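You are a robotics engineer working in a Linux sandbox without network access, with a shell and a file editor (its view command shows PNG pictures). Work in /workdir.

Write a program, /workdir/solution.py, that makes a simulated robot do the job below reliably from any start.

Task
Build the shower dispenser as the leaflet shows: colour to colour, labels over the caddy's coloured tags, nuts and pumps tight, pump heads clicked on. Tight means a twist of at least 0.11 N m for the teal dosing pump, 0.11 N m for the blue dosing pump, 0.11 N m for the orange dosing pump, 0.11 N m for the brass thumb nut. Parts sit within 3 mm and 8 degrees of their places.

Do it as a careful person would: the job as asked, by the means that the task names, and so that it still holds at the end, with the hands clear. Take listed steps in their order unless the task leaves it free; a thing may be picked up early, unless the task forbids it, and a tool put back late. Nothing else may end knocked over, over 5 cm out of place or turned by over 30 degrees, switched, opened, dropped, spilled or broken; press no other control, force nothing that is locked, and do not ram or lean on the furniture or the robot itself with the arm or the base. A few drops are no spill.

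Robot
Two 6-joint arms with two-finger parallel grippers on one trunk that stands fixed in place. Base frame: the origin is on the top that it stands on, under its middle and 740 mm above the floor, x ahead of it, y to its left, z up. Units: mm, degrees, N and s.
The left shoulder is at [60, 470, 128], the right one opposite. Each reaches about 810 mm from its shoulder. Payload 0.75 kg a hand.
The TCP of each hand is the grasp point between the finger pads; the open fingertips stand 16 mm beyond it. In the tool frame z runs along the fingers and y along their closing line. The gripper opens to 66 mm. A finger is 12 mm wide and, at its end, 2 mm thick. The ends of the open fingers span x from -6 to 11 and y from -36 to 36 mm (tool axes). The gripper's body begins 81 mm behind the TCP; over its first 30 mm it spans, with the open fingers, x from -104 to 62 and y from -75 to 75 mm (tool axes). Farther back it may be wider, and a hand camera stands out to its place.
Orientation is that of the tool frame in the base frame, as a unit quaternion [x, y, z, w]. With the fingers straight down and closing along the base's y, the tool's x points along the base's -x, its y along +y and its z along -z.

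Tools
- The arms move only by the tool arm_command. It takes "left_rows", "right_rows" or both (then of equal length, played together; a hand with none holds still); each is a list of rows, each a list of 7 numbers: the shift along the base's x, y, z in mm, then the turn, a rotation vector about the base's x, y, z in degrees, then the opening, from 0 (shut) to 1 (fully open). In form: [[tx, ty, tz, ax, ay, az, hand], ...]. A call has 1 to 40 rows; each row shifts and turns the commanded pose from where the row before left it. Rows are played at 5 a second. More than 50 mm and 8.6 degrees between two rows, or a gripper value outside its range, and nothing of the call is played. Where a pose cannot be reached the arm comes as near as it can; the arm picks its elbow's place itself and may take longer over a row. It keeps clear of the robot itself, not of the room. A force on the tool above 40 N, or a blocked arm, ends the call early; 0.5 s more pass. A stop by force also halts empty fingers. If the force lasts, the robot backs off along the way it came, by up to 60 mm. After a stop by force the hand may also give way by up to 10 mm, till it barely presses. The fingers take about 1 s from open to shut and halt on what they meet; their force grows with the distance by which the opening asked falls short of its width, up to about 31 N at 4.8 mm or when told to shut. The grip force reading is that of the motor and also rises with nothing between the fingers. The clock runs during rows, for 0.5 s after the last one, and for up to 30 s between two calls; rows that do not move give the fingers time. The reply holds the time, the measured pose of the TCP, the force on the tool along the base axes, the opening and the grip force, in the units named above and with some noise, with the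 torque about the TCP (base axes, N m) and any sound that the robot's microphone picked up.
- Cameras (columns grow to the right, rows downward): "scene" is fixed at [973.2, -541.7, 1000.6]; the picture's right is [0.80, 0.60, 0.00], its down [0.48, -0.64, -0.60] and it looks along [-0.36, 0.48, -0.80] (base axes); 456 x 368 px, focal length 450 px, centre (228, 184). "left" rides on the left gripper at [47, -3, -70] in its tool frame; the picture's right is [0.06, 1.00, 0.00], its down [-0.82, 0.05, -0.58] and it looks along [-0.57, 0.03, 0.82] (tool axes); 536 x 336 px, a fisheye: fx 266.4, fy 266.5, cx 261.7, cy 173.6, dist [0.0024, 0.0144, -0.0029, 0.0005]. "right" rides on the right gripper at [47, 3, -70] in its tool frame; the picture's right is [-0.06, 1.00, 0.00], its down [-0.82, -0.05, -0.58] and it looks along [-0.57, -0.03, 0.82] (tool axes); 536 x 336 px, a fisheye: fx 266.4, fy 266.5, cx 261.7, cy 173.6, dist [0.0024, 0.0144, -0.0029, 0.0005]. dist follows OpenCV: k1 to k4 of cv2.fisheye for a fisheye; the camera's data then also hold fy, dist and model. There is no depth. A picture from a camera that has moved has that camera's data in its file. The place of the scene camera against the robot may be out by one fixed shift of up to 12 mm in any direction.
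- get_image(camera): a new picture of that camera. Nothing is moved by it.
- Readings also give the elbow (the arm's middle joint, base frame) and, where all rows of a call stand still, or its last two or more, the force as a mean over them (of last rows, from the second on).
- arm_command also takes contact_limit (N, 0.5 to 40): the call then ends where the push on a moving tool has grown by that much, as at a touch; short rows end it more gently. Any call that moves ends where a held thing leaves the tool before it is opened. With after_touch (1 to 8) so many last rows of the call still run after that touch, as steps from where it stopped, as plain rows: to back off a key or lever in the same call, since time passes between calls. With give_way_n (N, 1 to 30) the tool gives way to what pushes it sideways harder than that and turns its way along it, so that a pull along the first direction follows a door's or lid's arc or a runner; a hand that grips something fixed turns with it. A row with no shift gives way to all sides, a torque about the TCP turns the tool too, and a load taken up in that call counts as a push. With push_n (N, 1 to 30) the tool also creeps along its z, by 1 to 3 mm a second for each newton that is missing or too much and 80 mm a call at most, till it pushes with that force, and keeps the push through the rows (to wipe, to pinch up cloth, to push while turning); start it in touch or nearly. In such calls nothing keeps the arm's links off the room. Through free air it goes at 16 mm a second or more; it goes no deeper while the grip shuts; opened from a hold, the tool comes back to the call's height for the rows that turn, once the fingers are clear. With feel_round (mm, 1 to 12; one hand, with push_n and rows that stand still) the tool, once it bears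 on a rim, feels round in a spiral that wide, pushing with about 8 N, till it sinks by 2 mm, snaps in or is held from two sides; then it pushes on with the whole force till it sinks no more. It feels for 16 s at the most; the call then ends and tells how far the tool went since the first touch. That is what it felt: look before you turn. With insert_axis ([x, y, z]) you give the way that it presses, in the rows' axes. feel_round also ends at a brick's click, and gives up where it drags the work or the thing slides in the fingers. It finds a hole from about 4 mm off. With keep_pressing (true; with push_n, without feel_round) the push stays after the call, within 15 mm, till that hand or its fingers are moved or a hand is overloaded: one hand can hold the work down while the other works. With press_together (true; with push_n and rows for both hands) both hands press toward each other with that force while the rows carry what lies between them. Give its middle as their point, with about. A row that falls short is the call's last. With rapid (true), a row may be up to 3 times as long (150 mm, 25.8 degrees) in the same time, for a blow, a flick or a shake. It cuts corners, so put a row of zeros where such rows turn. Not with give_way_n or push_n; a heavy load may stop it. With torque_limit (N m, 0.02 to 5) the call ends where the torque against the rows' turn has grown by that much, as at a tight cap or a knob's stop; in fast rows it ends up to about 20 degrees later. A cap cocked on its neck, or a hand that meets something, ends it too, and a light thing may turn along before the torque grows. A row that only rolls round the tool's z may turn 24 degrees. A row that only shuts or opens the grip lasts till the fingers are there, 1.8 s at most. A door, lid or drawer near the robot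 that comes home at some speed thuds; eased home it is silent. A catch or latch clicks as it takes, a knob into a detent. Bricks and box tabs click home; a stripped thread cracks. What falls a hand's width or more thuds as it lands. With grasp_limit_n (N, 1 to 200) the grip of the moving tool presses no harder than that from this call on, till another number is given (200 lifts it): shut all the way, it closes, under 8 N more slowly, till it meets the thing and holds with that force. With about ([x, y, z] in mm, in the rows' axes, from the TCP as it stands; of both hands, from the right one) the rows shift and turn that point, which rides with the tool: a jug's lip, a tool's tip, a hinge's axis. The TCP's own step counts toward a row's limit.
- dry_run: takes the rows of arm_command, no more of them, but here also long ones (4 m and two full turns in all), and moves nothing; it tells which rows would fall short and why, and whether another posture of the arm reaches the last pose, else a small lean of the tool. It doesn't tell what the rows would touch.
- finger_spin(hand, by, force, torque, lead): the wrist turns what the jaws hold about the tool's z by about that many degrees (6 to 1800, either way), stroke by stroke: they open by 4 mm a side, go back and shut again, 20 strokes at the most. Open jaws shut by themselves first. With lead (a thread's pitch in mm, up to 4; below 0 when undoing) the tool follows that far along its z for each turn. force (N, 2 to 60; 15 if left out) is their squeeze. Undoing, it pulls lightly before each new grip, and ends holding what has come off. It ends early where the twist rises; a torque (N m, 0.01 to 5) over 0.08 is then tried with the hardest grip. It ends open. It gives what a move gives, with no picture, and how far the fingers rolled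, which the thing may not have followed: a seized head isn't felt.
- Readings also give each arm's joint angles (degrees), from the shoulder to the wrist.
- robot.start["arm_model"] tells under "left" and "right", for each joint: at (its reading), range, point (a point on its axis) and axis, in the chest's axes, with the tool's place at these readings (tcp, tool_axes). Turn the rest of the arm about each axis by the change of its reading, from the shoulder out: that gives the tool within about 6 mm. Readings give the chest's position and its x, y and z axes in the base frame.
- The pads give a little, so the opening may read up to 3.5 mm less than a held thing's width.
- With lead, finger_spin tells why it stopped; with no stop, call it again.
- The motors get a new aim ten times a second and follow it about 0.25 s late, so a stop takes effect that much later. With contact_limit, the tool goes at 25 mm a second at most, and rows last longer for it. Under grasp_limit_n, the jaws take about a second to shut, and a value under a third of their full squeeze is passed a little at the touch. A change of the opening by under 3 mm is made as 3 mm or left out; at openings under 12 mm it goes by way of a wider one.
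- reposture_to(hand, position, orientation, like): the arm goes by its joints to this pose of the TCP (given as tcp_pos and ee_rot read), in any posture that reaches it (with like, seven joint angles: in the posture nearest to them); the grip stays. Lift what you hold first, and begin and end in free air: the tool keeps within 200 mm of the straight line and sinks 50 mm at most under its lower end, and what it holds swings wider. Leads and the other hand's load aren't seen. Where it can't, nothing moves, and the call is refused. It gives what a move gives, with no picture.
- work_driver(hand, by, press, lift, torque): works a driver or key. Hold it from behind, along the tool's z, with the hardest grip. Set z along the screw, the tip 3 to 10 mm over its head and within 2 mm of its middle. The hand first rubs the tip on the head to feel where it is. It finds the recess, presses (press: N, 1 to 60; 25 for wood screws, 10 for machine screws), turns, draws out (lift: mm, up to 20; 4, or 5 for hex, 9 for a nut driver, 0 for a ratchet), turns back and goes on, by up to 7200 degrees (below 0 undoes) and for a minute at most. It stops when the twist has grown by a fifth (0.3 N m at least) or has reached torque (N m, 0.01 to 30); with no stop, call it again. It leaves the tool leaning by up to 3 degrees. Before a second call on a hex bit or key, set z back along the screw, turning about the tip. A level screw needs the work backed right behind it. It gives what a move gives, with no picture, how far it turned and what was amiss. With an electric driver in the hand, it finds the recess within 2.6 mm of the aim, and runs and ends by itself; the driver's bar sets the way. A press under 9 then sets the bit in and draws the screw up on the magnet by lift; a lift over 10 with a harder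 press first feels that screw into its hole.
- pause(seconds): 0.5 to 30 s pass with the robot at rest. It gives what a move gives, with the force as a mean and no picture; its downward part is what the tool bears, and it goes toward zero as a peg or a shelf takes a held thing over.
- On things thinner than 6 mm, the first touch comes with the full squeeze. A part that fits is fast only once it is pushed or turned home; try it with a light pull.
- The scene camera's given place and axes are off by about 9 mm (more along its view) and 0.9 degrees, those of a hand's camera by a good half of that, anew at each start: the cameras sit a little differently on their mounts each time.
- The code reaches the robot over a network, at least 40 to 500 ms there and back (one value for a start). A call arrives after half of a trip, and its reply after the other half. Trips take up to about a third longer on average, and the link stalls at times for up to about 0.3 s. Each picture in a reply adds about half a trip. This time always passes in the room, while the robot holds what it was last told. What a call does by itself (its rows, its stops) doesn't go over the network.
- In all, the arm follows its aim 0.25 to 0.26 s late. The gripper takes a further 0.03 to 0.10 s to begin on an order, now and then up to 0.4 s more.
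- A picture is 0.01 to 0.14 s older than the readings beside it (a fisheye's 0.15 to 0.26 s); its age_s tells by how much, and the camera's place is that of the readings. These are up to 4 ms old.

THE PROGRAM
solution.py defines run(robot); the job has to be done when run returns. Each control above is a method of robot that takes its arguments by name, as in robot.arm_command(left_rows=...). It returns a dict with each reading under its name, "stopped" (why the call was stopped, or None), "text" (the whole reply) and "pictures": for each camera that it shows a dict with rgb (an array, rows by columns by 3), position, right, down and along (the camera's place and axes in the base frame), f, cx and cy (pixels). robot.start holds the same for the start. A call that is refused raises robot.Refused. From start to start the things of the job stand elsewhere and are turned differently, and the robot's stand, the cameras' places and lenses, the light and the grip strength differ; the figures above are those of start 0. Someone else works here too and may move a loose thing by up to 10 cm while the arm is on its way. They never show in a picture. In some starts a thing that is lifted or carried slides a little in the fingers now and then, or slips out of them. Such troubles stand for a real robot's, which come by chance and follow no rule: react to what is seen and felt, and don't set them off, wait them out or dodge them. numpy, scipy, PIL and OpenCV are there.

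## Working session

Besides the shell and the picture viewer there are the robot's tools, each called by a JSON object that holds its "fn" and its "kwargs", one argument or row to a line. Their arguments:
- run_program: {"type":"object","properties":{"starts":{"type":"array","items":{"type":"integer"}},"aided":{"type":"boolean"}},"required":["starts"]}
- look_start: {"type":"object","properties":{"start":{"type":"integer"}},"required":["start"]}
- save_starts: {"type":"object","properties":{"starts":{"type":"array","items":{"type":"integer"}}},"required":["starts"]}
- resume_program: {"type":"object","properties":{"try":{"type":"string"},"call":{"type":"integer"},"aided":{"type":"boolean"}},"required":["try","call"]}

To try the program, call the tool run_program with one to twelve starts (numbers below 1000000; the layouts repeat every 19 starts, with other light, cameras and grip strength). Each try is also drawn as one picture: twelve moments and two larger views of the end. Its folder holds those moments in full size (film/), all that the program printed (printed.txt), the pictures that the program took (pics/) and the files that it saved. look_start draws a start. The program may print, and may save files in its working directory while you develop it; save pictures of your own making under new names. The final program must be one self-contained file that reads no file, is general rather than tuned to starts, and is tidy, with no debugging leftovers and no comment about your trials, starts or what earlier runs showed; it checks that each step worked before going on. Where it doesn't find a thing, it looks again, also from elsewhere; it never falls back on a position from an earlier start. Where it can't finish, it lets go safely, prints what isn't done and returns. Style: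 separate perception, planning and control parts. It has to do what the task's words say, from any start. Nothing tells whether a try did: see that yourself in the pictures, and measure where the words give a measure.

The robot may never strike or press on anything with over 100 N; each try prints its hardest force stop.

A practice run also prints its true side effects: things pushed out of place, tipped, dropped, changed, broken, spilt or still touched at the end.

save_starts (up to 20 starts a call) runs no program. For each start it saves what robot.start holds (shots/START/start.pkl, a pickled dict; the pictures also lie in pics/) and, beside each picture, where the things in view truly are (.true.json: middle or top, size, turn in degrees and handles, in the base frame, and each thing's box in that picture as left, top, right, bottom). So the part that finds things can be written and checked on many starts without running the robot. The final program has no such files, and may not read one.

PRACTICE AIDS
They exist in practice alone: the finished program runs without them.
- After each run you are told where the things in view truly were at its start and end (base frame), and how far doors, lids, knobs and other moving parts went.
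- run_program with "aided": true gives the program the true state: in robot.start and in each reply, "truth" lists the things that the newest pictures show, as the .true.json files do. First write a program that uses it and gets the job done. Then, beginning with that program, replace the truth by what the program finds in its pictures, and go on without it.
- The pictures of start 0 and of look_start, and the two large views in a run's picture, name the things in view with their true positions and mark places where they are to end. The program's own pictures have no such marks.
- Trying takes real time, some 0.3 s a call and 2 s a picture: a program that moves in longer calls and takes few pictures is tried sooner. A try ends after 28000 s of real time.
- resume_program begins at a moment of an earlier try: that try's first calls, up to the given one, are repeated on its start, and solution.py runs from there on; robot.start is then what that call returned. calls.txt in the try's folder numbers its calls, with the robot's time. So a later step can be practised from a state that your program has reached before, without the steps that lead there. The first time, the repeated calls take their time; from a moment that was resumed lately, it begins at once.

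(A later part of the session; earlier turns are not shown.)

View /tmp/s.png

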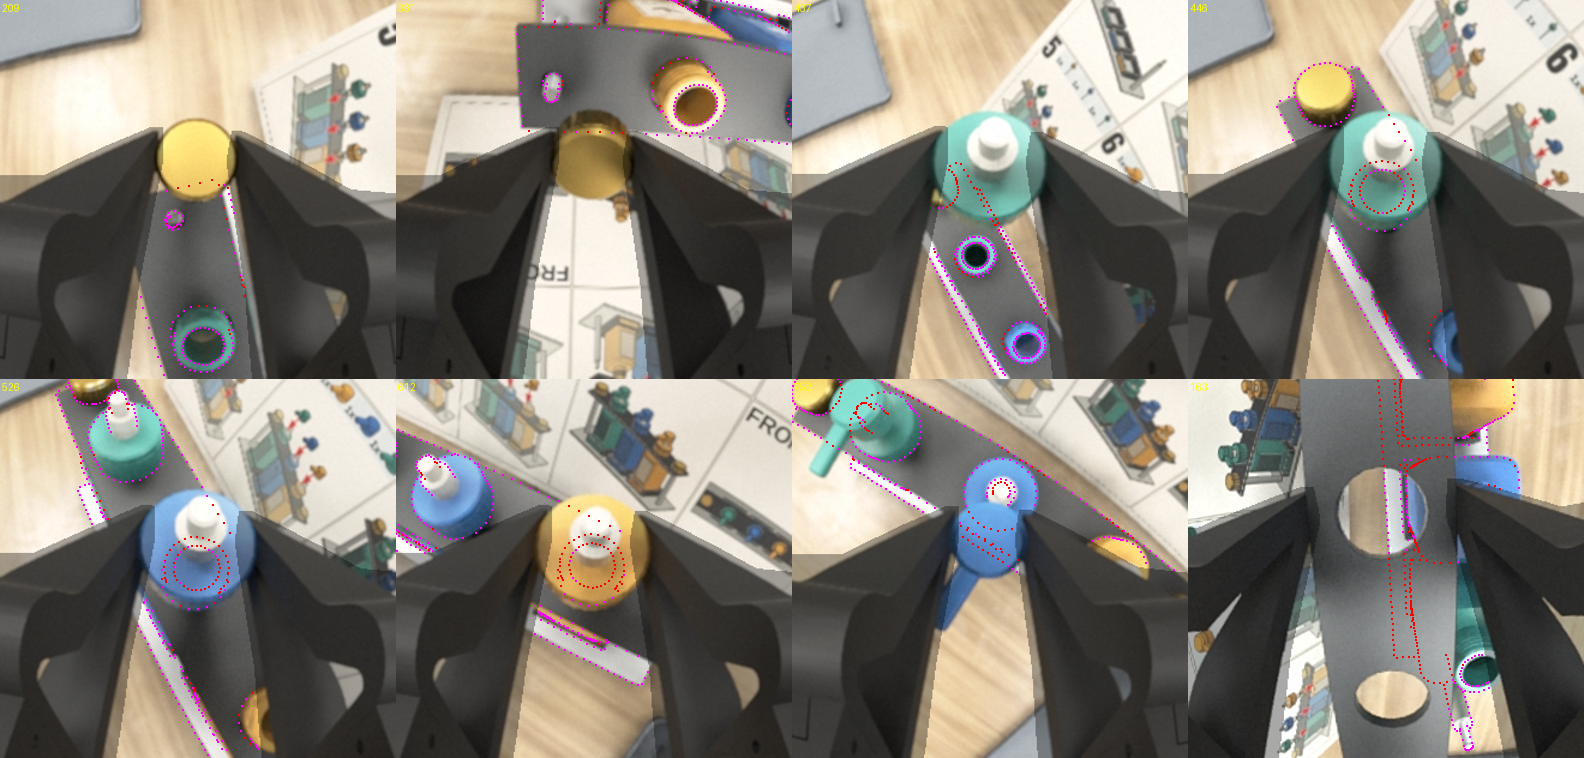

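```bash
cd /workdir/dev; wc -l *.py; cat job.py
```

```text
     8 build.py
    20 cache1.py
   103 calib.py
    72 cam0.py
   199 camera.py
   166 control.py
    20 crop.py
    67 devlib.py
    43 e1.py
    72 e2.py
    91 e3.py
    61 explore_lib.py
   375 eyes.py
    12 f1.py
    11 f2.py
    17 f3.py
    13 f4.py
    17 f5.py
    24 f6.py
     7 f7.py
    20 fake.py
   133 geo.py
   203 grasp.py
   567 job.py
    79 kin.py
    31 m1.py
    68 m2.py
    33 m3.py
    25 m4.py
    10 m5.py
     6 m_a.py
    17 m_b.py
    14 m_id.py
     7 m_survey.py
    76 meas.py
   145 plan.py
    69 room.py
    99 shapes.py
    88 shapes0.py
    11 sheet.py
    72 spy.py
    16 t1.py
    15 t2.py
    27 t3.py
    46 t4.py
    29 t5.py
    35 t6.py
    23 t7.py
    12 t8.py
    12 ta1.py
    26 ta2.py
    11 ta3.py
     8 tb1.py
     9 tb2.py
    11 tb3.py
     8 tb4.py
    10 tb5.py
    19 tg1.py
    12 tg2.py
    21 tg3.py
   223 things.py
    57 things0.py
    16 ti1.py
     8 ti2.py
    23 ti3.py
    17 tj1.py
    17 tm1.py
     7 tn1.py
    10 tn2.py
     7 tn3.py
    12 tp1.py
    11 tp2.py
    10 tp3.py
     8 tp4.py
    16 tp5.py
    14 tp6.py
    15 truthlib.py
    12 ts1.py
    10 ts2.py
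    13 tw1.py
     4 tx.py
  4031 total
from control import *
# ======================================================================================
# The job: getting about and finding things
# ======================================================================================

CADDY_LOOKS = ((20, 0, 0), (30, 22, 75), (25, -22, -75), (45, 0, -150), (30, 8, 140))
AREA_LOOKS = {"left": (((640, 170), (15, 0, 100)), ((430, 190), (0, 0, 30)), ((400, 430), (5, 0, -130)),
                       ((470, 330), (20, 10, 150)), ((620, 440), (10, 0, 0)), ((580, 300), (5, -10, -60))),
              "right": (((560, -290), (15, 15, 90)), ((470, -300), (5, -20, -60)), ((510, -410), (0, 0, 0)))}
PARKED = np.array([0.0, -24.0, 98.0, 0.0, 88.0, 0.0])
SAFE_HEIGHT, UNKNOWN_HEIGHT = 330.0, 135.0


class Scout:
    """Takes the hands' cameras to where they are needed."""

    def __init__(self, robot):
        self.robot, self.world = robot, World()
        self.arms = [Arm(robot, side) for side in SIDES]
        self.eyes = Eyes(robot, self.world, self.arms)
        self.views = []

    def park(self, *arms, table=0.0):
        for arm in arms:
            if np.abs(arm.q - PARKED).max() > 5:
                arm.follow(route(arm, Room(self.world.placed(arm.load), table), PARKED))
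                self.carried(arm)

    def carried(self, arm):
        arm.strain = np.zeros(6)
        if arm.load:
            arm.load.T = arm.tool() @ arm.grip

    def travel(self, arm, goal, table=0.0):
        """Takes an arm to these joint angles, once the other one is out of the way."""
        if goal is None:
            raise Setback(f"the {arm.side} arm cannot reach that far")
        self.park(*[other for other in self.arms if other is not arm], table=table)
        arm.follow(route(arm, Room(self.world.placed(arm.load), table), goal))
        self.carried(arm)

    def look(self, arm, target, distance, posture):
        """A picture, if it can be had, from high enough to clear whatever has not been seen yet."""
        goal = viewpoint(arm, Room(self.world.placed(), UNKNOWN_HEIGHT), np.asarray(target, float), distance, *posture)
        if goal is None or arm.load:
            return []
        arm.opening = FULL_OPENING
        self.travel(arm, goal, UNKNOWN_HEIGHT)
        return [self.eyes.take(arm)]

    def look_from(self, subject, target, direction, distance=200, arms=None):
        stand = vantage([arm for arm in arms or self.arms if not arm.load], self.world, subject, target, direction, distance)
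        if stand is None:
            return []
        if stand[0].tool()[2, 3] > SAFE_HEIGHT - 50:
            stand[0].opening = FULL_OPENING
        self.travel(*stand)
        return [self.eyes.take(stand[0])]

    def rise_and_park(self):
        """Takes both hands aside, high over everything, before anything has been seen."""
        for arm in self.arms:
            raised = arm.q.copy()
            while fk(arm.side, raised)[2, 3] < SAFE_HEIGHT:
                raised[1] -= 1
            arm.follow([raised, PARKED])

    def survey(self):
        world, eyes = self.world, self.eyes
        self.rise_and_park()
        views = [eyes.take()]
        eyes.find([world.caddy], views, [np.array([470, 0])], 160)
        for arm in self.arms:
            for posture in CADDY_LOOKS:
                views += self.look(arm, world.caddy.heart(), 240, posture)
            for place, posture in AREA_LOOKS[arm.side]:
                views += self.look(arm, (*place, 20), 300, posture)
        eyes.learn_fingers(views)
        eyes.learn_arms(views)
        eyes.find([world.leaflet], views, [(190, 0)], 160)
        eyes.find([world.trays[0]], views, [(510, 320)], 130)
        eyes.find([world.trays[1]], views, [(510, -320)], 130)
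        eyes.find(world.bottles, views)
        eyes.find([world.bar], views, [(510, -400)], 110)
        eyes.find(world.pumps + world.heads + world.nuts, views)
        eyes.learn_from_parts(views)
        self.views = views
        note("surveyed", [(t.name, round(t.proof, 2)) for t in [world.caddy, world.leaflet] + world.trays + world.parts if t.proof < 0.4])  #D

    def look_round(self, point):
        """Pictures of the table round a point, by the fixed camera and the nearest free hand."""
        self.park(*self.arms)
        arm = min(self.arms, key=lambda arm: length(point - SHOULDER[arm.side]) + 1000 * bool(arm.load))
        views = [self.eyes.take()]
        for posture in ((5, 0, 0), (25, 20, 80), (15, -20, -80)):
            views += self.look(arm, (point[0], point[1], 20), 300, posture)
        return views

    def look_everywhere(self):
        self.park(*self.arms)
        return [view for arm in self.arms for place, posture in AREA_LOOKS[arm.side] + (((450, 0), (20, 0, 0)),)
                for view in self.look(arm, (*place, 20), 300, posture)]

    def relocate(self, part):
        """Looks for a part that is not where it was: first round that place, then all over the table."""
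        last = None if part.T is None else part.heart()
        part.T, part.seat, part.label_read, views = None, None, False, []
        for wide in (False, True)[last is None:]:
            views += self.look_everywhere() if wide else self.look_round(last)
            if part.kind is BAR:
                seeds = [(x, y) for x in (380, 580) for y in range(-500, 501, 200)] if wide else [last]
                self.eyes.find([part], views, seeds, 120)
            else:
                self.eyes.find([part], views)
            note("relocate", part.name, wide, part.proof, part.T is not None and part.heart(), part.T is not None and part.T[:3, 2], tru(self, part))  #D
            if part.proof > (0.25 if wide else 0.36):
                self.views = views
                return
        part.T = None
        raise Setback(f"the {part.name} cannot be found")

    def follow_caddy(self, views):
        """Finds the caddy in these pictures or, failing that, in new ones."""
        if not self.eyes.check_caddy(views, (8, 30)):
            note("caddy lost", self.eyes.proof)  #D
            if not self.eyes.check_caddy(self.look_round(self.world.caddy.heart()), (8, 50, 120)):
                raise Setback("the caddy cannot be found")

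    def read_label(self, bottle):
        for k in range(6):
            doubtful = self.eyes.read_label(bottle, self.views)
            if not doubtful:
                bottle.label_read = True
                return
            T = doubtful[k % len(doubtful)]
            self.views += self.look_from(bottle, apply(T, LABEL), unit(0.7 * Z - T[:3, 1]))
        raise Setback(f"the label of the {bottle.name} cannot be made out")

    def read_tags(self):
        caddy, views = self.world.caddy, []
        for turn in (35, -35, 215, 145, 0, 180):
            front = np.sign(caddy.T[0, 1]) * rz(turn) @ caddy.T[:3, 1]
            tag = apply(caddy.T, TAG * (1, -np.sign(front @ caddy.T[:3, 1]), 1))
            views += self.look_from(caddy, tag, unit(front + 0.8 * Z), 220)
            self.follow_caddy(views[-1:] or [self.eyes.take()])
            self.eyes.read_tags(views)
            if self.world.socket:
                note("tags", self.world.socket, len(views))  #D
                return
        raise Setback("the caddy's tags cannot be made out")

    def inspect(self, part, arm):
        """Looks at a part that has been put on the caddy, from where the arm is and from the side. Sets its pose to
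        what is seen, and returns that in the caddy's frame with the pictures; None if it is not there."""
        world, part.seat = self.world, None
        local, views = inv(world.caddy.T) @ part.T, [self.eyes.take(arm)]
        for turn in (40, -40, 90):
            toward = np.sign(arm.model.tool(PARKED)[:3, 3] @ world.caddy.T[:3, 0]) * turn
            views += self.look_from(part, part.heart(), unit(0.9 * Z - rz(toward) @ world.caddy.T[:3, 1]), 180, [arm])
            self.follow_caddy(views)
            self.eyes.anchor(views)
            part.T = world.caddy.T @ local
            T = self.eyes.measure(part, views)
            note("inspect", part.name, len(views), T is not None and untwist(inv(world.caddy.T) @ T), self.eyes.proof, tru(self, part))  #D
            if T is not None:
                part.T = T
                return inv(world.caddy.T) @ T, views
        return None, views


# ======================================================================================
# The job: handling things
# ======================================================================================

# An opening that a part has to pass on its way down: its height over the place where the part is let go, how far
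# to go in, how far in shows that it has passed, the leading points of the part, and the swing that helps it in.
Gate = collections.namedtuple("Gate", "mouth depth passed tips swing")
# How a part goes on: its heights on the caddy when let go and when home, the rise from which it is let down, how far
# the aim is pressed on at the end, and the gates.
Mount = collections.namedtuple("Mount", "loose home rise press gates")
MOUNTS = {
    BOTTLE: Mount(SOCKET_FLOOR, SOCKET_FLOOR, 40, 4, [Gate(19.3, 11, 4.5, [0 * Z], 2)]),
    BAR: Mount(BAR_SEAT, BAR_SEAT, 38, 2, [Gate(20, 13, 5.5, [x * X for x in STUDS], 1.3)]),
    NUT: Mount(BAR_TOP + 6, BAR_TOP, 28, 2, [Gate(6, 8, 2.8, [0 * Z], 0)]),
    PUMP: Mount(123, 117, 105, 3, [Gate(93.2, 35, 15, [-TUBE_LENGTH * Z], 0), Gate(7, 9, 3.2, [0 * Z], 0)]),
    HEAD: Mount(153, 147, 26, 10, [Gate(2.4, 5, -3, [0 * Z], 0)])}
# A thread's pitch, and the most turns that it can take.
THREADS = {NUT: (1.0, 11), PUMP: (3.0, 5)}
TIGHT = 0.13


class Fitter(Scout):
    """Takes things, and puts them on the caddy."""

    def grasp(self, part, hold, least):
        """Comes to a part, looks at it once more, and grips it."""
        arm, G = hold.arm, hold.grasp.G
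        self.park(*[other for other in self.arms if other is not arm])
        arm.opening = hold.opening
        self.travel(arm, arm.model.joints_for(backed(part.T @ G, STAND_OFF)))
        before = part.T  #D
        there = self.eyes.check(part, [self.eyes.take(arm)], least)
        note("seen", part.name, arm.side, there, step_between(before, part.T), self.eyes.proof)  #D
        if not there:
            raise Lost(f"the {part.name} is not where it was")
        T = part.T @ G
        arm.line(backed(T, 30))
        arm.strain = np.zeros(6)
        arm.line(T, touch=25)
        note("arrived", step_between(T, arm.tool()))  #D
        if length(step_between(T, arm.tool())[:3]) > 7:
            raise Lost(f"something is in the way of the fingers at the {part.name}")
        arm.settle(T, tolerance=1.0)
        arm.set_fingers(0)
        note("gripped", step_between(T, arm.tool()), arm.width, hold.grasp.width)  #D
        if not max(hold.grasp.width - 5, 1) < arm.width < hold.grasp.width + 3:
            arm.set_fingers(hold.opening)
            raise Lost(f"the fingers missed the {part.name}")
        arm.load, arm.grip, part.seat = part, inv(G), None

    def pick(self, part, hold):
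        self.grasp(part, hold, 0.35 if part.proof > 0.5 else 0.25)
        T = hold.arm.tool()
        hold.arm.line(*[shifted(T, shift) for shift in hold.way_out])
        self.watch_load(hold.arm)

    def watch_load(self, arm):
        view = self.eyes.take(arm)
        before = arm.grip  #D
        seen = arm.width > 1 and self.eyes.check_load(arm, view)
        change = np.r_[apply(arm.grip, arm.load.kind.heart) - apply(before, arm.load.kind.heart), untwist(arm.grip @ inv(before))[3:]]  #D
        if not seen or np.abs(change).max() > 2.5: note("load", seen, change, self.eyes.proof, arm.width)  #D
        if not seen:
            raise Setback(f"the {arm.load.name} does not show in the hand")
        return view

    def release(self, arm):
        """Opens the fingers as far as there is room, and draws them back."""
        part, width = arm.load, arm.width + 1.5
        arm.relax()
        part.T, arm.load = arm.tool() @ arm.grip, None
        arm.set_fingers(access(arm, Room(self.world.placed()), arm.tool(), width)[1] or width + 9)
        self.withdraw(arm)

    def withdraw(self, arm):
        """Draws the hand back along its fingers, as far as the arm can."""
        for back in (STAND_OFF, 40, 25, 12):
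            if arm.model.joints_for(backed(arm.tool(), back)) is not None:
                arm.line(backed(arm.tool(), back))
                break
        arm.strain = np.zeros(6)

    def drag_caddy(self, place):
        world, caddy = self.world, self.world.caddy
        _, plan = plan_transfer(world, caddy, holds(self.arms, world, caddy), [place], 0)
        if plan is None:
            raise Setback("there is no way to take hold of the caddy")
        arm = plan[0].arm
        self.grasp(caddy, plan[0], 0.3)
        for _ in range(3):
            step = step_between(arm.tool() @ arm.grip, place) * (1, 1, 0, 0, 0, 1)
            note("drag", step)  #D
            if length(step) > 4:
                arm.line(stepped(arm.tool() @ arm.grip, step) @ inv(arm.grip), pace=8)
        self.release(arm)
        caddy.T = levelled(caddy.T)
        self.follow_caddy([self.eyes.take(arm)])
        note("caddy at", step_between(place, caddy.T), self.eyes.proof)  #D

    def holder(self, part):
        return next((arm for arm in self.arms if arm.load is part), None)

    def choices(self, part):
        """The ways to take a part or, if it is held, the one in which it is."""
        arm = self.holder(part)
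        return [(0, Hold(arm, Grasp(inv(arm.grip), arm.width + 1.5), 0, []))] if arm else holds(self.arms, self.world, part)

    def set_aside(self, part, hold, place):
        arm = hold.arm
        if arm.load is None:
            self.pick(part, hold)
        self.travel(arm, arm.model.joints_for(shifted(place, SET_DOWN_RISE * Z) @ inv(arm.grip)))
< truncated lines 366-368 >
...t down", step_between(place, arm.tool() @ arm.grip))  #D
        self.release(arm)
        part.T = place
        if not self.eyes.check(part, [self.eyes.take(arm)]):
            raise Lost(f"the {part.name} did not stay where it was put")
        note("lies", step_between(place, part.T), self.eyes.proof)  #D

    def bring(self, part, seat, rise):
        """Takes a part to that height over its seat, by way of the table if it needs another grasp. Returns the
        arm, and the part's place in the caddy's frame."""
        world = self.world
        for _ in range(5):
            choices, targets = self.choices(part), alike(world.caddy.T @ pose(p=seat), part.kind.period)
            cost, plan = plan_transfer(world, part, choices, targets, rise)
            dear = cost > (70 if self.holder(part) else 35)
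            staged, staging = plan_staging(self.arms, world, part, choices, targets, rise, []) if dear else (NEVER, None)
            note("plan", part.name, len(choices), cost, staged, plan and (plan[0].grasp.width, plan[0].grasp.G[:3, 2]), staging and staging[1][:2, 3])  #D
            if staged + 12 < cost:
                self.set_aside(part, *staging)
            elif plan is None:
                break
            elif self.holder(part):
                arm, target = plan[0].arm, plan[1]
                self.travel(arm, arm.model.joints_for(shifted(target, rise * Z) @ inv(arm.grip)))
                return arm, inv(world.caddy.T) @ target
            else:
                offset = plan[1][:3, 3] + rise * Z - part.T[:3, 3]
                self.pick(part, plan[0]._replace(way_out=[offset[2] * Z]) if length(offset[:2]) < 15 else plan[0])
        raise Setback(f"there is no way to take the {part.name} to its place")

    def sight_caddy(self, arm, local, gate):
        """Goes to where the hand's camera sees the gate past the load, and finds the caddy from there."""
        world, view = self.world, self.watch_load(arm)
        over = shifted(world.caddy.T @ local, (gate.mouth + 12) * Z) @ inv(arm.grip)
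        for stand in lookouts(arm, world, view, over, apply(local, gate.tips) + gate.mouth * Z):
            arm.line(stand)
            before = world.caddy.T  #D
            seen = self.eyes.check_caddy([self.watch_load(arm)])
            note("lookout", stand[:3, 3] - over[:3, 3], seen, step_between(before, world.caddy.T), self.eyes.proof)  #D
            if seen:
                arm.line(shifted(world.caddy.T @ local, (gate.mouth + 12) * Z) @ inv(arm.grip))
                return
        raise Setback("the caddy does not show past the hand")

    def lower(self, arm, target, height):
        """Takes the load straight down, or up, to that height over its place."""
        arm.shift((target[2, 3] + height - (arm.tool() @ arm.grip)[2, 3]) * Z, pace=6)

    def has_passed(self, arm, target, gate):
        self.watch_load(arm)
        off = apply(arm.load.T, gate.tips) - apply(target, gate.tips)
        note("passed?", off[:, 2].max(), gate.mouth - gate.passed, off[:, :2], arm.force[2])  #D
        return off[:, 2].max() < gate.mouth - gate.passed and np.abs(off[:, :2]).max() < 9

    def enter(self, arm, local, gate, first):
        """Takes the load down through a gate; where it catches, it is stirred, and then lifted and aimed anew."""
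        tip, span = np.mean(gate.tips, 0), max(50, np.abs(gate.tips)[:, 0].max())
        for _ in range(4):
            if first:
                self.sight_caddy(arm, local, gate)
            else:
                arm.line(shifted(self.world.caddy.T @ local, (gate.mouth + 14) * Z) @ inv(arm.grip), pace=8)
                before = self.world.caddy.T  #D
                self.eyes.check_caddy([self.watch_load(arm)])
                note("second look", step_between(before, self.world.caddy.T), self.eyes.proof)  #D
            target = self.world.caddy.T @ local
            hover = shifted(target, (gate.mouth + 5.5) * Z) @ inv(arm.grip)
            arm.line(hover, pace=8)
            arm.settle(hover, apply(arm.grip, tip), span=span)
            note("settled", arm.tries, step_between(hover @ arm.grip, arm.tool() @ arm.grip), tru(self, arm.load))  #D
            self.lower(arm, target, gate.mouth - gate.depth)
            if self.has_passed(arm, target, gate):
                return target
            if first and gate.tips[0][2] == 0 or not first:
                arm.stir(3, 1.6, gate.swing, apply(arm.grip, tip))
                if self.has_passed(arm, target, gate):
                    return target
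            arm.relax()
            self.lower(arm, target, gate.mouth + 18)
        raise Setback(f"the {arm.load.name} does not go on")

    def put_on(self, part, x):
        """Puts a part on the caddy, that far along it, and sees that it sits there."""
        mount = MOUNTS[part.kind]
        if part.kind is BOTTLE and not part.label_read:
            self.read_label(part)
        arm, local = self.bring(part, (x, 0, mount.loose), mount.rise)
        for gate in mount.gates:
            target = self.enter(arm, local, gate, gate is mount.gates[0])
        if gate.depth - gate.mouth < mount.press - 1:
            self.lower(arm, target, -mount.press)
        self.release(arm)
        part.T = target
        self.confirm(part, x, arm)

    def confirm(self, part, x, arm):
        """Sees whether a part sits squarely at its place, at whatever height between loose and home."""
        mount = MOUNTS[part.kind]
        local, views = self.inspect(part, arm)
        if local is None:
            raise Lost(f"the {part.name} is not on the caddy")
        if part.kind is BOTTLE and not self.eyes.read_label(part, views + self.views[:0]):
            note("label", azimuth((inv(self.world.caddy.T) @ part.T)[:, 0]))  #D
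        height, lean = local[2, 3], angle_between(local[:3, 2], Z)
        yaw = wrap(azimuth(local[:, 0]), part.kind.period) if part.kind.period else 0
        if length(local[:2, 3] - (x, 0)) > 3.5 or height > mount.loose + 3.5 or lean > (2.5 if part.kind is BAR else 7) or abs(yaw) > 6:
            raise Setback(f"the {part.name} sits askew")
        part.seat = np.array([x, 0, np.clip(height, mount.home, mount.loose)])
        self.world.put_caddy(self.world.caddy.T)
        return height - mount.home

    def straddle(self, arm, part, tips):
        """Looks at an upright part and puts the fingers round it from straight above, their tips that far up it."""
        before = part.T  #D
        if not self.eyes.check_fitted(part, [self.eyes.take(arm)]):
            raise Setback(f"the {part.name} does not show between the fingers")
        T = screwing_pose(part.T[:3, 3] + (tips + 16) * Z, azimuth(-arm.tool()[:3, 0])) @ pose(p=-X)
        self.dbg = ("z", part.T[2, 3], step_between(before, part.T)[:2], self.eyes.proof)  #D
        if length(step_between(arm.tool(), T)[:3]) > 5:
            arm.line(T, pace=8)
        arm.settle(T, tolerance=1.0)

    def tighten(self, part):
        """Screws a part down, stroke by stroke, till it resists twice running; returns the arm."""
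        (pitch, turns), width, home = THREADS[part.kind], part.kind.grips[0].width, MOUNTS[part.kind].home
        point = part.T[:3, 3] + 21 * Z
        arm = min(self.arms, key=lambda arm: screwing_cost(arm, point))
        T = screwing_pose(point, azimuth(point - SHOULDER[arm.side]))
        high = max(up for up in range(25, 56, 5) if up == 25 or reach_cost(arm, shifted(T, up * Z)) < 12)
        arm.opening = width + 12
        self.travel(arm, arm.model.joints_for(shifted(T, high * Z)))
        self.follow_caddy([self.eyes.take(arm)])
        turned, stops = 0.0, 0
        while stops < 2:
            if turned > 360 * turns:
                raise Setback(f"the {part.name} does not get tight")
            arm.roll(-SIGN[arm.side] * arm.q[5] - (60 if stops else 150))
            self.straddle(arm, part, 5.5)
            arm.set_fingers(0)
            start = arm.q[5]
            stopped = arm.roll(40 if stops else 300, 5 if stops else 12, torque_limit=TIGHT)
            gone = abs(arm.q[5] - start)
            note("stroke", *self.dbg, arm.tries, gone, stopped and stopped[25:45], arm.twist, arm.width, arm.heard)  #D
            turned, stops = turned + gone, (stops + 1 if stopped and "torque" in stopped else 0)
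            if stops == 2:
                arm.roll(5, 2.5)
                note("last", abs(arm.q[5] - start) - gone, arm.twist)  #D
            part.T = shifted(part.T, -min(pitch * gone / 360, part.T[2, 3] - home) * Z)
            arm.set_fingers(width + 12)
        arm.roll(-SIGN[arm.side] * arm.q[5])
        self.withdraw(arm)
        return arm

    def press_home(self, head):
        """Presses a head down with the fingertips till it snaps; returns the arm."""
        def stance(arm, lean):
            top = apply(head.T, 18 * Z)
            R = rz(azimuth(top - SHOULDER[arm.side])) @ ry(180 - lean)
            return pose(R, top) @ pose(p=(-3.5, 0, -16))

        _, arm, lean = min(((lean + reach_cost(arm, shifted(stance(arm, lean), 25 * Z)), arm, lean)
                            for arm in self.arms for lean in (0, 4, 8, 12, 16)), key=lambda option: option[0])
        arm.opening = 30
        self.travel(arm, arm.model.joints_for(shifted(stance(arm, lean), 25 * Z)))
        if not self.eyes.check_fitted(head, [self.eyes.take(arm)]):
            raise Setback(f"the {head.name} does not show under the fingers")
        arm.opening, over = 6, shifted(stance(arm, lean), 5 * Z)
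        arm.line(over, pace=5)
        arm.settle(over, (3.5, 0, 16), tolerance=1.0)
        note("press", arm.side, lean, arm.width)  #D
        snapped = arm.push(70, 35)
        arm.shift(15 * Z)
        arm.set_fingers(30)
        return arm


# ======================================================================================
# The job: the steps in their order
# ======================================================================================


class Job(Fitter):
    TRIES = 5

    def place_caddy(self):
        """Slides the caddy to where the hands can reach straight down to all its screws."""
        world = self.world
        places = caddy_places(self.arms, world)
        if not places:
            raise Setback("there is no place at which the caddy can be worked on")
        _, place, blocking = places[0]
        note("caddy to", place[:2, 3], azimuth(place[:, 0]), [t.name for t in blocking])  #D
        for part in blocking:
            self.clear_away(part, place)
        self.drag_caddy(place)

    def clear_away(self, part, place):
        world = self.world
        keep_out = [(world.caddy.shape, stepped(world.caddy.T, s * step_between(world.caddy.T, place))) for s in (0.5, 1)]
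        mount = MOUNTS[part.kind]
        targets = alike(place @ pose(p=mount.loose * Z), part.kind.period)
        _, staging = plan_staging(self.arms, world, part, self.choices(part), targets, mount.rise, keep_out)
        if staging is None:
            raise Setback(f"the {part.name} cannot be moved out of the caddy's way")
        self.set_aside(part, *staging)

    def station(self, part):
        """How far along the caddy a part belongs."""
        if part.kind is NUT:
            return STUDS[self.world.nuts.index(part)]
        return 0.0 if part.kind is BAR else self.world.socket[part.paint]

    def fit(self, part):
        """Puts a part on and makes it fast, as far as that is still to do."""
        x = self.station(part)
        if part.T is None:
            self.relocate(part)
        if part.seat is None:
            self.put_on(part, x)
        if part.kind in (NUT, PUMP, HEAD):
            arm = self.press_home(part) if part.kind is HEAD else self.tighten(part)
            part.T = self.world.caddy.T @ pose(p=(x, 0, MOUNTS[part.kind].home))
            if self.confirm(part, x, arm) > 2.8:
                raise Setback(f"the {part.name} is not all the way down")
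        part.seat[2] = MOUNTS[part.kind].home
        self.world.put_caddy(self.world.caddy.T)

    def recover(self, thing, lost):
        """Brings the hands clear after a setback, and finds out where the thing and the caddy are now."""
        world = self.world
        for arm in self.arms:
            arm.relax()
            if arm.load and (arm.width < 1 or arm.load is world.caddy):
                lost = lost or arm.load is not world.caddy
                self.release(arm)
            elif arm.load:
                self.lift_clear(arm)
            elif np.abs(arm.q - PARKED).max() > 5 and Room(world.placed()).hand_gap(arm.tool(), arm.width) < 20:
                arm.set_fingers(max(arm.opening, arm.width + 9 * (arm.opening == 0)))
                self.withdraw(arm)
        if world.caddy.T is not None and thing is not None:
            if lost and thing is not world.caddy:
                self.relocate(thing)
            elif not self.eyes.check_caddy(self.look_round(world.caddy.heart()), (8, 50, 120)):
                raise Setback("the caddy cannot be found")

    def lift_clear(self, arm):
        """Lifts the load straight up, if it is down on the caddy."""
        mount, local = MOUNTS[arm.load.kind], inv(self.world.caddy.T) @ arm.tool() @ arm.grip
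        if abs(local[0, 3]) < 140 and abs(local[1, 3]) < 20 and local[2, 3] < mount.loose + mount.rise - 10:
            arm.shift((mount.loose + mount.rise - local[2, 3]) * Z, pace=8)

    def persist(self, steps):
        """Does some (thing, action) steps. One that meets a setback is tried again after the others."""
        steps, setbacks = collections.deque(steps), collections.Counter()
        while steps:
            thing, action = step = steps.popleft()
            try:
                action()
                checkpoint(self, thing and thing.name)  #D
            except Setback as setback:
                print(f"Setback: {setback}.")
                setbacks[thing] += 1
                if setbacks[thing] >= self.TRIES:
                    raise
                try:
                    self.recover(thing, isinstance(setback, Lost))
                except Setback as further:
                    print(f"Setback: {further}.")
                steps.insert(0 if thing and (self.holder(thing) or thing.seat is not None) else len(steps), step)

    def build(self):
        world = self.world
        if world.caddy.T is None:
            self.persist([(None, self.survey)])
        if not world.socket:
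            self.persist([(bottle, functools.partial(self.read_label, bottle)) for bottle in world.bottles])
            self.persist([(world.caddy, self.place_caddy)])
            self.persist([(world.caddy, self.read_tags)])
        for parts in (world.bottles, [world.bar], world.nuts, world.pumps, world.heads):
            self.persist([(part, functools.partial(self.fit, part)) for part in parts
                          if part.seat is None or part.seat[2] != MOUNTS[part.kind].home])
        self.park(*self.arms)
```

```bash
cd /workdir/dev; sed -n 228,240p job.py; cat geo.py kin.py shapes.py
```

```text
        view = self.eyes.take(arm)
        before = arm.grip  #D
        seen = arm.width > 1 and self.eyes.check_load(arm, view)
        change = np.r_[apply(arm.grip, arm.load.kind.heart) - apply(before, arm.load.kind.heart), untwist(arm.grip @ inv(before))[3:]]  #D
        if not seen or np.abs(change).max() > 2.5: note("load", seen, change, self.eyes.proof, arm.width)  #D
        if not seen:
            raise Setback(f"the {arm.load.name} does not show in the hand")
        return view

    def release(self, arm):
        """Opens the fingers as far as there is room, and draws them back."""
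        part, width = arm.load, arm.width + 1.5
        arm.relax()
import collections
import copy
import functools
import itertools
import math
import time

import cv2
import numpy as np
from scipy.spatial.transform import Rotation


class Setback(Exception):
    """A step did not go as planned."""


class Lost(Setback):
    """The thing that a step works on has to be looked for anew."""


# ======================================================================================
# Geometry (mm, degrees; a pose is a 4 x 4 matrix)
# ======================================================================================

X, Y, Z = np.eye(3)


def length(v):
    return float(np.linalg.norm(v))


def unit(v):
    return np.asarray(v, float) / max(length(v), 1e-12)


def wrap(angle, period=360.0):
    return (angle + period / 2) % period - period / 2


def azimuth(v):
    return math.degrees(math.atan2(v[1], v[0]))


def angle_between(a, b):
    return math.degrees(math.atan2(length(np.cross(a, b)), float(np.dot(a, b))))


def rot(vector):
    return cv2.Rodrigues(np.radians(np.asarray(vector, float)))[0]


def rotvec(R):
    return np.degrees(Rotation.from_matrix(R).as_rotvec())


def rx(a):
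    c, s = math.cos(math.radians(a)), math.sin(math.radians(a))
    return np.array([[1, 0, 0], [0, c, -s], [0, s, c]])


def ry(a):
    c, s = math.cos(math.radians(a)), math.sin(math.radians(a))
    return np.array([[c, 0, s], [0, 1, 0], [-s, 0, c]])


def rz(a):
    c, s = math.cos(math.radians(a)), math.sin(math.radians(a))
    return np.array([[c, -s, 0], [s, c, 0], [0, 0, 1]])


def pose(R=None, p=(0, 0, 0)):
    T = np.eye(4)
    if R is not None:
        T[:3, :3] = R
    T[:3, 3] = p
    return T


def inv(T):
    return pose(T[:3, :3].T, -T[:3, :3].T @ T[:3, 3])


def apply(T, points):
    return np.asarray(points, float) @ T[:3, :3].T + T[:3, 3]


def shifted(T, step):
    return pose(T[:3, :3], T[:3, 3] + step)


def levelled(T):
    """The upright pose on the table that is nearest to T."""
    return pose(rz(azimuth(T[:, 0])), (T[0, 3], T[1, 3], 0))


def upright(T):
    return abs(T[2, 2]) > 0.99


def twist(x):
    """The pose that shifts by x[:3] and turns by x[3:]."""
    return pose(rot(x[3:]), x[:3])


def untwist(T):
    return np.r_[T[:3, 3], rotvec(T[:3, :3])]


def step_between(A, B):
    """Shift and turn, along the base axes, that lead from pose A to pose B."""
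    return np.r_[B[:3, 3] - A[:3, 3], rotvec(B[:3, :3] @ A[:3, :3].T)]


def stepped(T, step):
    return pose(rot(step[3:]) @ T[:3, :3], T[:3, 3] + step[:3])


def grid(reach, step):
    """Symmetric values from -reach to reach, no more than step apart."""
    n = int(math.ceil(reach / step))
    return np.linspace(-reach, reach, 2 * n + 1)


def spread_about(frame, sigma):
    """Covariance of a twist, where the twists along and about the axes of a frame have these spreads."""
    R, p = frame[:3, :3], frame[:3, 3]
    root = np.block([[R, np.radians(np.cross(p, R.T)).T], [np.zeros((3, 3)), R]]) * sigma
    return root @ root.T


def precision(sigma):
    """Inverse covariance, from a covariance or from six spreads."""
    return np.linalg.inv(sigma) if np.ndim(sigma) == 2 else np.diag(1 / np.square(sigma))
from geo import *
# ======================================================================================
# Kinematics
# ======================================================================================

SIDES = ("left", "right")
SIGN = {"left": -1.0, "right": 1.0}
SHOULDER = {"left": np.array([60.0, 470.0, 128.0]), "right": np.array([60.0, -470.0, 128.0])}
UPPER_ARM = np.array([59.5, 0.0, 300.0])
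FOREARM, HAND = 300.0, 199.8
JOINT_LOW = np.array([-150.0, -90.0, 17.0, -125.0, 9.0, -173.0])
JOINT_HIGH = np.array([150.0, 69.0, 160.0, 125.0, 122.0, 173.0])
FULL_OPENING = 66.0


def chain(side, q):
    """Tool pose, joint axes and a point on each axis, for six joint angles."""
    s, shoulder = SIGN[side], SHOULDER[side]
    turret = rz(s * q[0])
    elbow = shoulder + turret @ ry(q[1]) @ UPPER_ARM
    forearm = turret @ ry(q[1] + q[2])
    wrist = elbow + FOREARM * forearm[:, 2]
    fork = forearm @ rz(s * q[3])
    R = fork @ ry(q[4]) @ rz(s * q[5])
    axes = np.array([s * Z, turret[:, 1], turret[:, 1], s * forearm[:, 2], fork[:, 1], s * R[:, 2]])
    return pose(R, wrist + HAND * R[:, 2]), axes, np.array([shoulder, shoulder, elbow, wrist, wrist, wrist])


def fk(side, q):
    return chain(side, q)[0]


def jacobian(side, q, point=(0, 0, 0)):
    """Shift of a point on the tool (mm) and turn of the tool (degrees) for each degree of each joint."""
    T, axes, points = chain(side, q)
    return np.vstack([np.radians(np.cross(axes, apply(T, point) - points)).T, axes.T])


def weight_torques(side, q):
    """Torque (N m) that the arm's own weight puts on each joint."""
    T, axes, points = chain(side, q)
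    masses = [(points[1:3].mean(0), 0.8, 2), (points[2:4].mean(0), 0.75, 3), (apply(T, (-10, 0, -120)), 0.9, 6)]
    torques = np.zeros(6)
    for centre, mass, joints in masses:
        lever = (centre - points[:joints]) / 1000
        torques[:joints] += 9.81 * mass * (lever[:, 0] * axes[:joints, 1] - lever[:, 1] * axes[:joints, 0])
    return torques


def ik(side, T):
    """Joint angles for a tool pose, or a stack of them, with the elbow up and the wrist not flipped; not-a-number
    where it is out of reach."""
    s = SIGN[side]
    x, y, z = np.moveaxis(T[..., :3, 3] - HAND * T[..., :3, 2] - SHOULDER[side], -1, 0)
    upper, crank = length(UPPER_ARM), math.atan2(UPPER_ARM[0], UPPER_ARM[2])
    c = (x * x + y * y + z * z - upper ** 2 - FOREARM ** 2) / (2 * upper * FOREARM)
    bend = np.arccos(np.where(np.abs(c) > 1, np.nan, c))
    lean = np.arctan2(np.hypot(x, y), z) - np.arctan2(FOREARM * np.sin(bend), upper + FOREARM * c)
    heading, pitch = np.arctan2(y, x)[..., None], (lean + bend)[..., None]
    outward = np.cos(heading) * T[..., 0, :3] + np.sin(heading) * T[..., 1, :3]
    across = np.cos(heading) * T[..., 1, 2:3] - np.sin(heading) * T[..., 0, 2:3]
    under = np.cos(pitch) * outward - np.sin(pitch) * T[..., 2, :3]
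    along = np.sin(pitch) * outward + np.cos(pitch) * T[..., 2, :3]
    return np.degrees(np.stack([s * heading[..., 0], lean - crank, bend + crank, s * np.arctan2(across[..., 0], under[..., 2]),
                                np.arccos(along[..., 2].clip(-1, 1)), s * np.arctan2(along[..., 1], -along[..., 0])], -1))


def within_limits(q, margin=0.0):
    return np.all((q > JOINT_LOW + margin) & (q < JOINT_HIGH - margin), axis=-1)


def joints_near(side, T, q):
    """Joint angles that give the pose T, found from angles close to them."""
    q = np.array(q, float)
    scale = np.array([1, 1, 1, 4, 4, 4.0])
    for _ in range(4):
        J = jacobian(side, q) * scale[:, None]
        q += np.linalg.solve(J.T @ J + 0.003 * np.eye(6), J.T @ (step_between(fk(side, q), T) * scale))
    return q
from kin import *
# ======================================================================================
# Shapes of the things
# ======================================================================================


def circle(radius, centre=(0, 0), sides=32):
    a = np.arange(sides) * 2 * np.pi / sides
    return np.c_[np.cos(a), np.sin(a)] * radius + centre


def rectangle(width, depth, corner=0.0, centre=(0, 0)):
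    half = np.array([width, depth]) / 2 - corner
    arc = np.linspace(0, np.pi / 2, 5) if corner else [0.0]
    return np.array([half * sign + corner * np.array([math.cos(a + k * np.pi / 2), math.sin(a + k * np.pi / 2)])
                     for k, sign in enumerate([(1, 1), (-1, 1), (-1, -1), (1, -1)]) for a in arc]) + centre


def at_height(outline, z):
    return np.c_[outline, np.full(len(outline), z)]


class Shape:
    """A rigid thing: sample points on its edges, convex solids that hide what lies behind them, and rounded
    boxes (centre, half sizes, corner radius) to keep clear of."""

    def __init__(self, spacing):
        self.spacing = spacing
        self.solids, self.boxes, self.outlines, self.samples, self.paints = [], [], [], [], []

    def edge(self, a, b, first, second, paint, drawn=False):
        """An edge between two faces. It shows where it is an outline, or, if drawn, wherever the first face does."""
        a, b = np.asarray(a, float), np.asarray(b, float)
        count = max(1, int(length(b - a) / self.spacing + 0.43))
        for s in (np.arange(count) + 0.5) / count:
            self.samples.append(np.r_[a + s * (b - a), unit(b - a), first, second, drawn])
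            self.paints.append(paint)

    def ring(self, corners, face, paint, hole=False):
        """A closed edge drawn on a face, anticlockwise seen from outside; the paint is inside it, or round a hole."""
        for a, b in zip(corners, np.roll(corners, -1, 0)):
            self.edge(a, b, face, unit(np.cross(b - a, face)) * (-1 if hole else 1), paint, True)

    def loft(self, sections, paint, foot=True, top=True, corner=0.0, solid=True):
        """A convex body through (outline, height) sections. Without foot or top, that rim is left out."""
        rings = [at_height(outline, z) for outline, z in sections]
        n = len(rings[0])
        bands = [[unit(np.cross(lo[(i + 1) % n] - lo[i], hi[i] - lo[i])) for i in range(n)]
                 for lo, hi in zip(rings, rings[1:])]
        planes = [np.r_[-Z, -rings[0][0, 2]], np.r_[Z, rings[-1][0, 2]]]
        for band, lo in zip(bands, rings):
            planes += [np.r_[band[i], band[i] @ lo[i]] for i in range(0, n, 2 if n > 20 else 1)]
        low, high = np.vstack(rings).min(0), np.vstack(rings).max(0)
        if solid:
            self.solids.append((np.array(planes), (low + high) / 2, length(high - low) / 2))
            self.boxes.append(np.r_[(low + high) / 2, (high - low) / 2, corner])
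            self.outlines.append(np.vstack(rings))
        faces = [[-Z] * n] + bands + [[Z] * n]
        for k, i in itertools.product(range(len(rings)), range(n if paint else 0)):
            if (foot or k > 0) and (top or k < len(rings) - 1):
                self.edge(rings[k][i], rings[k][(i + 1) % n], faces[k][i], faces[k + 1][i], paint)
            if k:
                self.edge(rings[k - 1][i], rings[k][i], faces[k][i - 1], faces[k][i], paint)

    def prism(self, outline, z0, z1, paint, **options):
        self.loft([(outline, z0), (outline, z1)], paint, **options)

    def lathe(self, profile, paint, centre=(0, 0), **options):
        widest = max(r for r, _ in profile)
        sides = 32 if widest > 6 else 16
        self.loft([(circle(r, centre, sides), z) for r, z in profile], paint, corner=widest, **options)

    def add(self, other, offset):
        self.samples += [row + np.r_[offset, np.zeros(10)] for row in other.samples]
        self.paints += list(other.paints)
        self.solids += [(np.c_[planes[:, :3], planes[:, 3] + planes[:, :3] @ offset], centre + offset, radius)
                        for planes, centre, radius in other.solids]

    def done(self):
        samples = np.array(self.samples).reshape(-1, 13)
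        self.points, self.tangents, self.first, self.second = (samples[:, k:k + 3] for k in (0, 3, 6, 9))
        self.drawn, self.paints, self.boxes = samples[:, 12] > 0, np.array(self.paints), np.array(self.boxes)
        self.middle = (self.points.min(0) + self.points.max(0)) / 2
        self.radius = np.linalg.norm(self.points - self.middle, axis=1).max()
        return self

    def hides(self, eye, points, shrink=0.4):
        """Which of the points cannot be seen from the eye (both in this shape's frame)."""
        hidden = np.zeros(len(points), bool)
        rays = points - eye
        squares = (rays ** 2).sum(1)
        for planes, centre, radius in self.solids:
            along = np.clip(rays @ (centre - eye) / squares, 0, 1)
            near = np.flatnonzero(((eye + along[:, None] * rays - centre) ** 2).sum(1) < radius ** 2)
            if len(near):
                rate = rays[near] @ planes[:, :3].T
                cut = (planes[:, 3] - shrink - planes[:, :3] @ eye) / np.where(np.abs(rate) < 1e-9, 1e-9, rate)
                hidden[near] |= np.where(rate < 0, cut, 0).max(1) < np.where(rate >= 0, cut, 1).min(1).clip(max=1)
        return hidden
```

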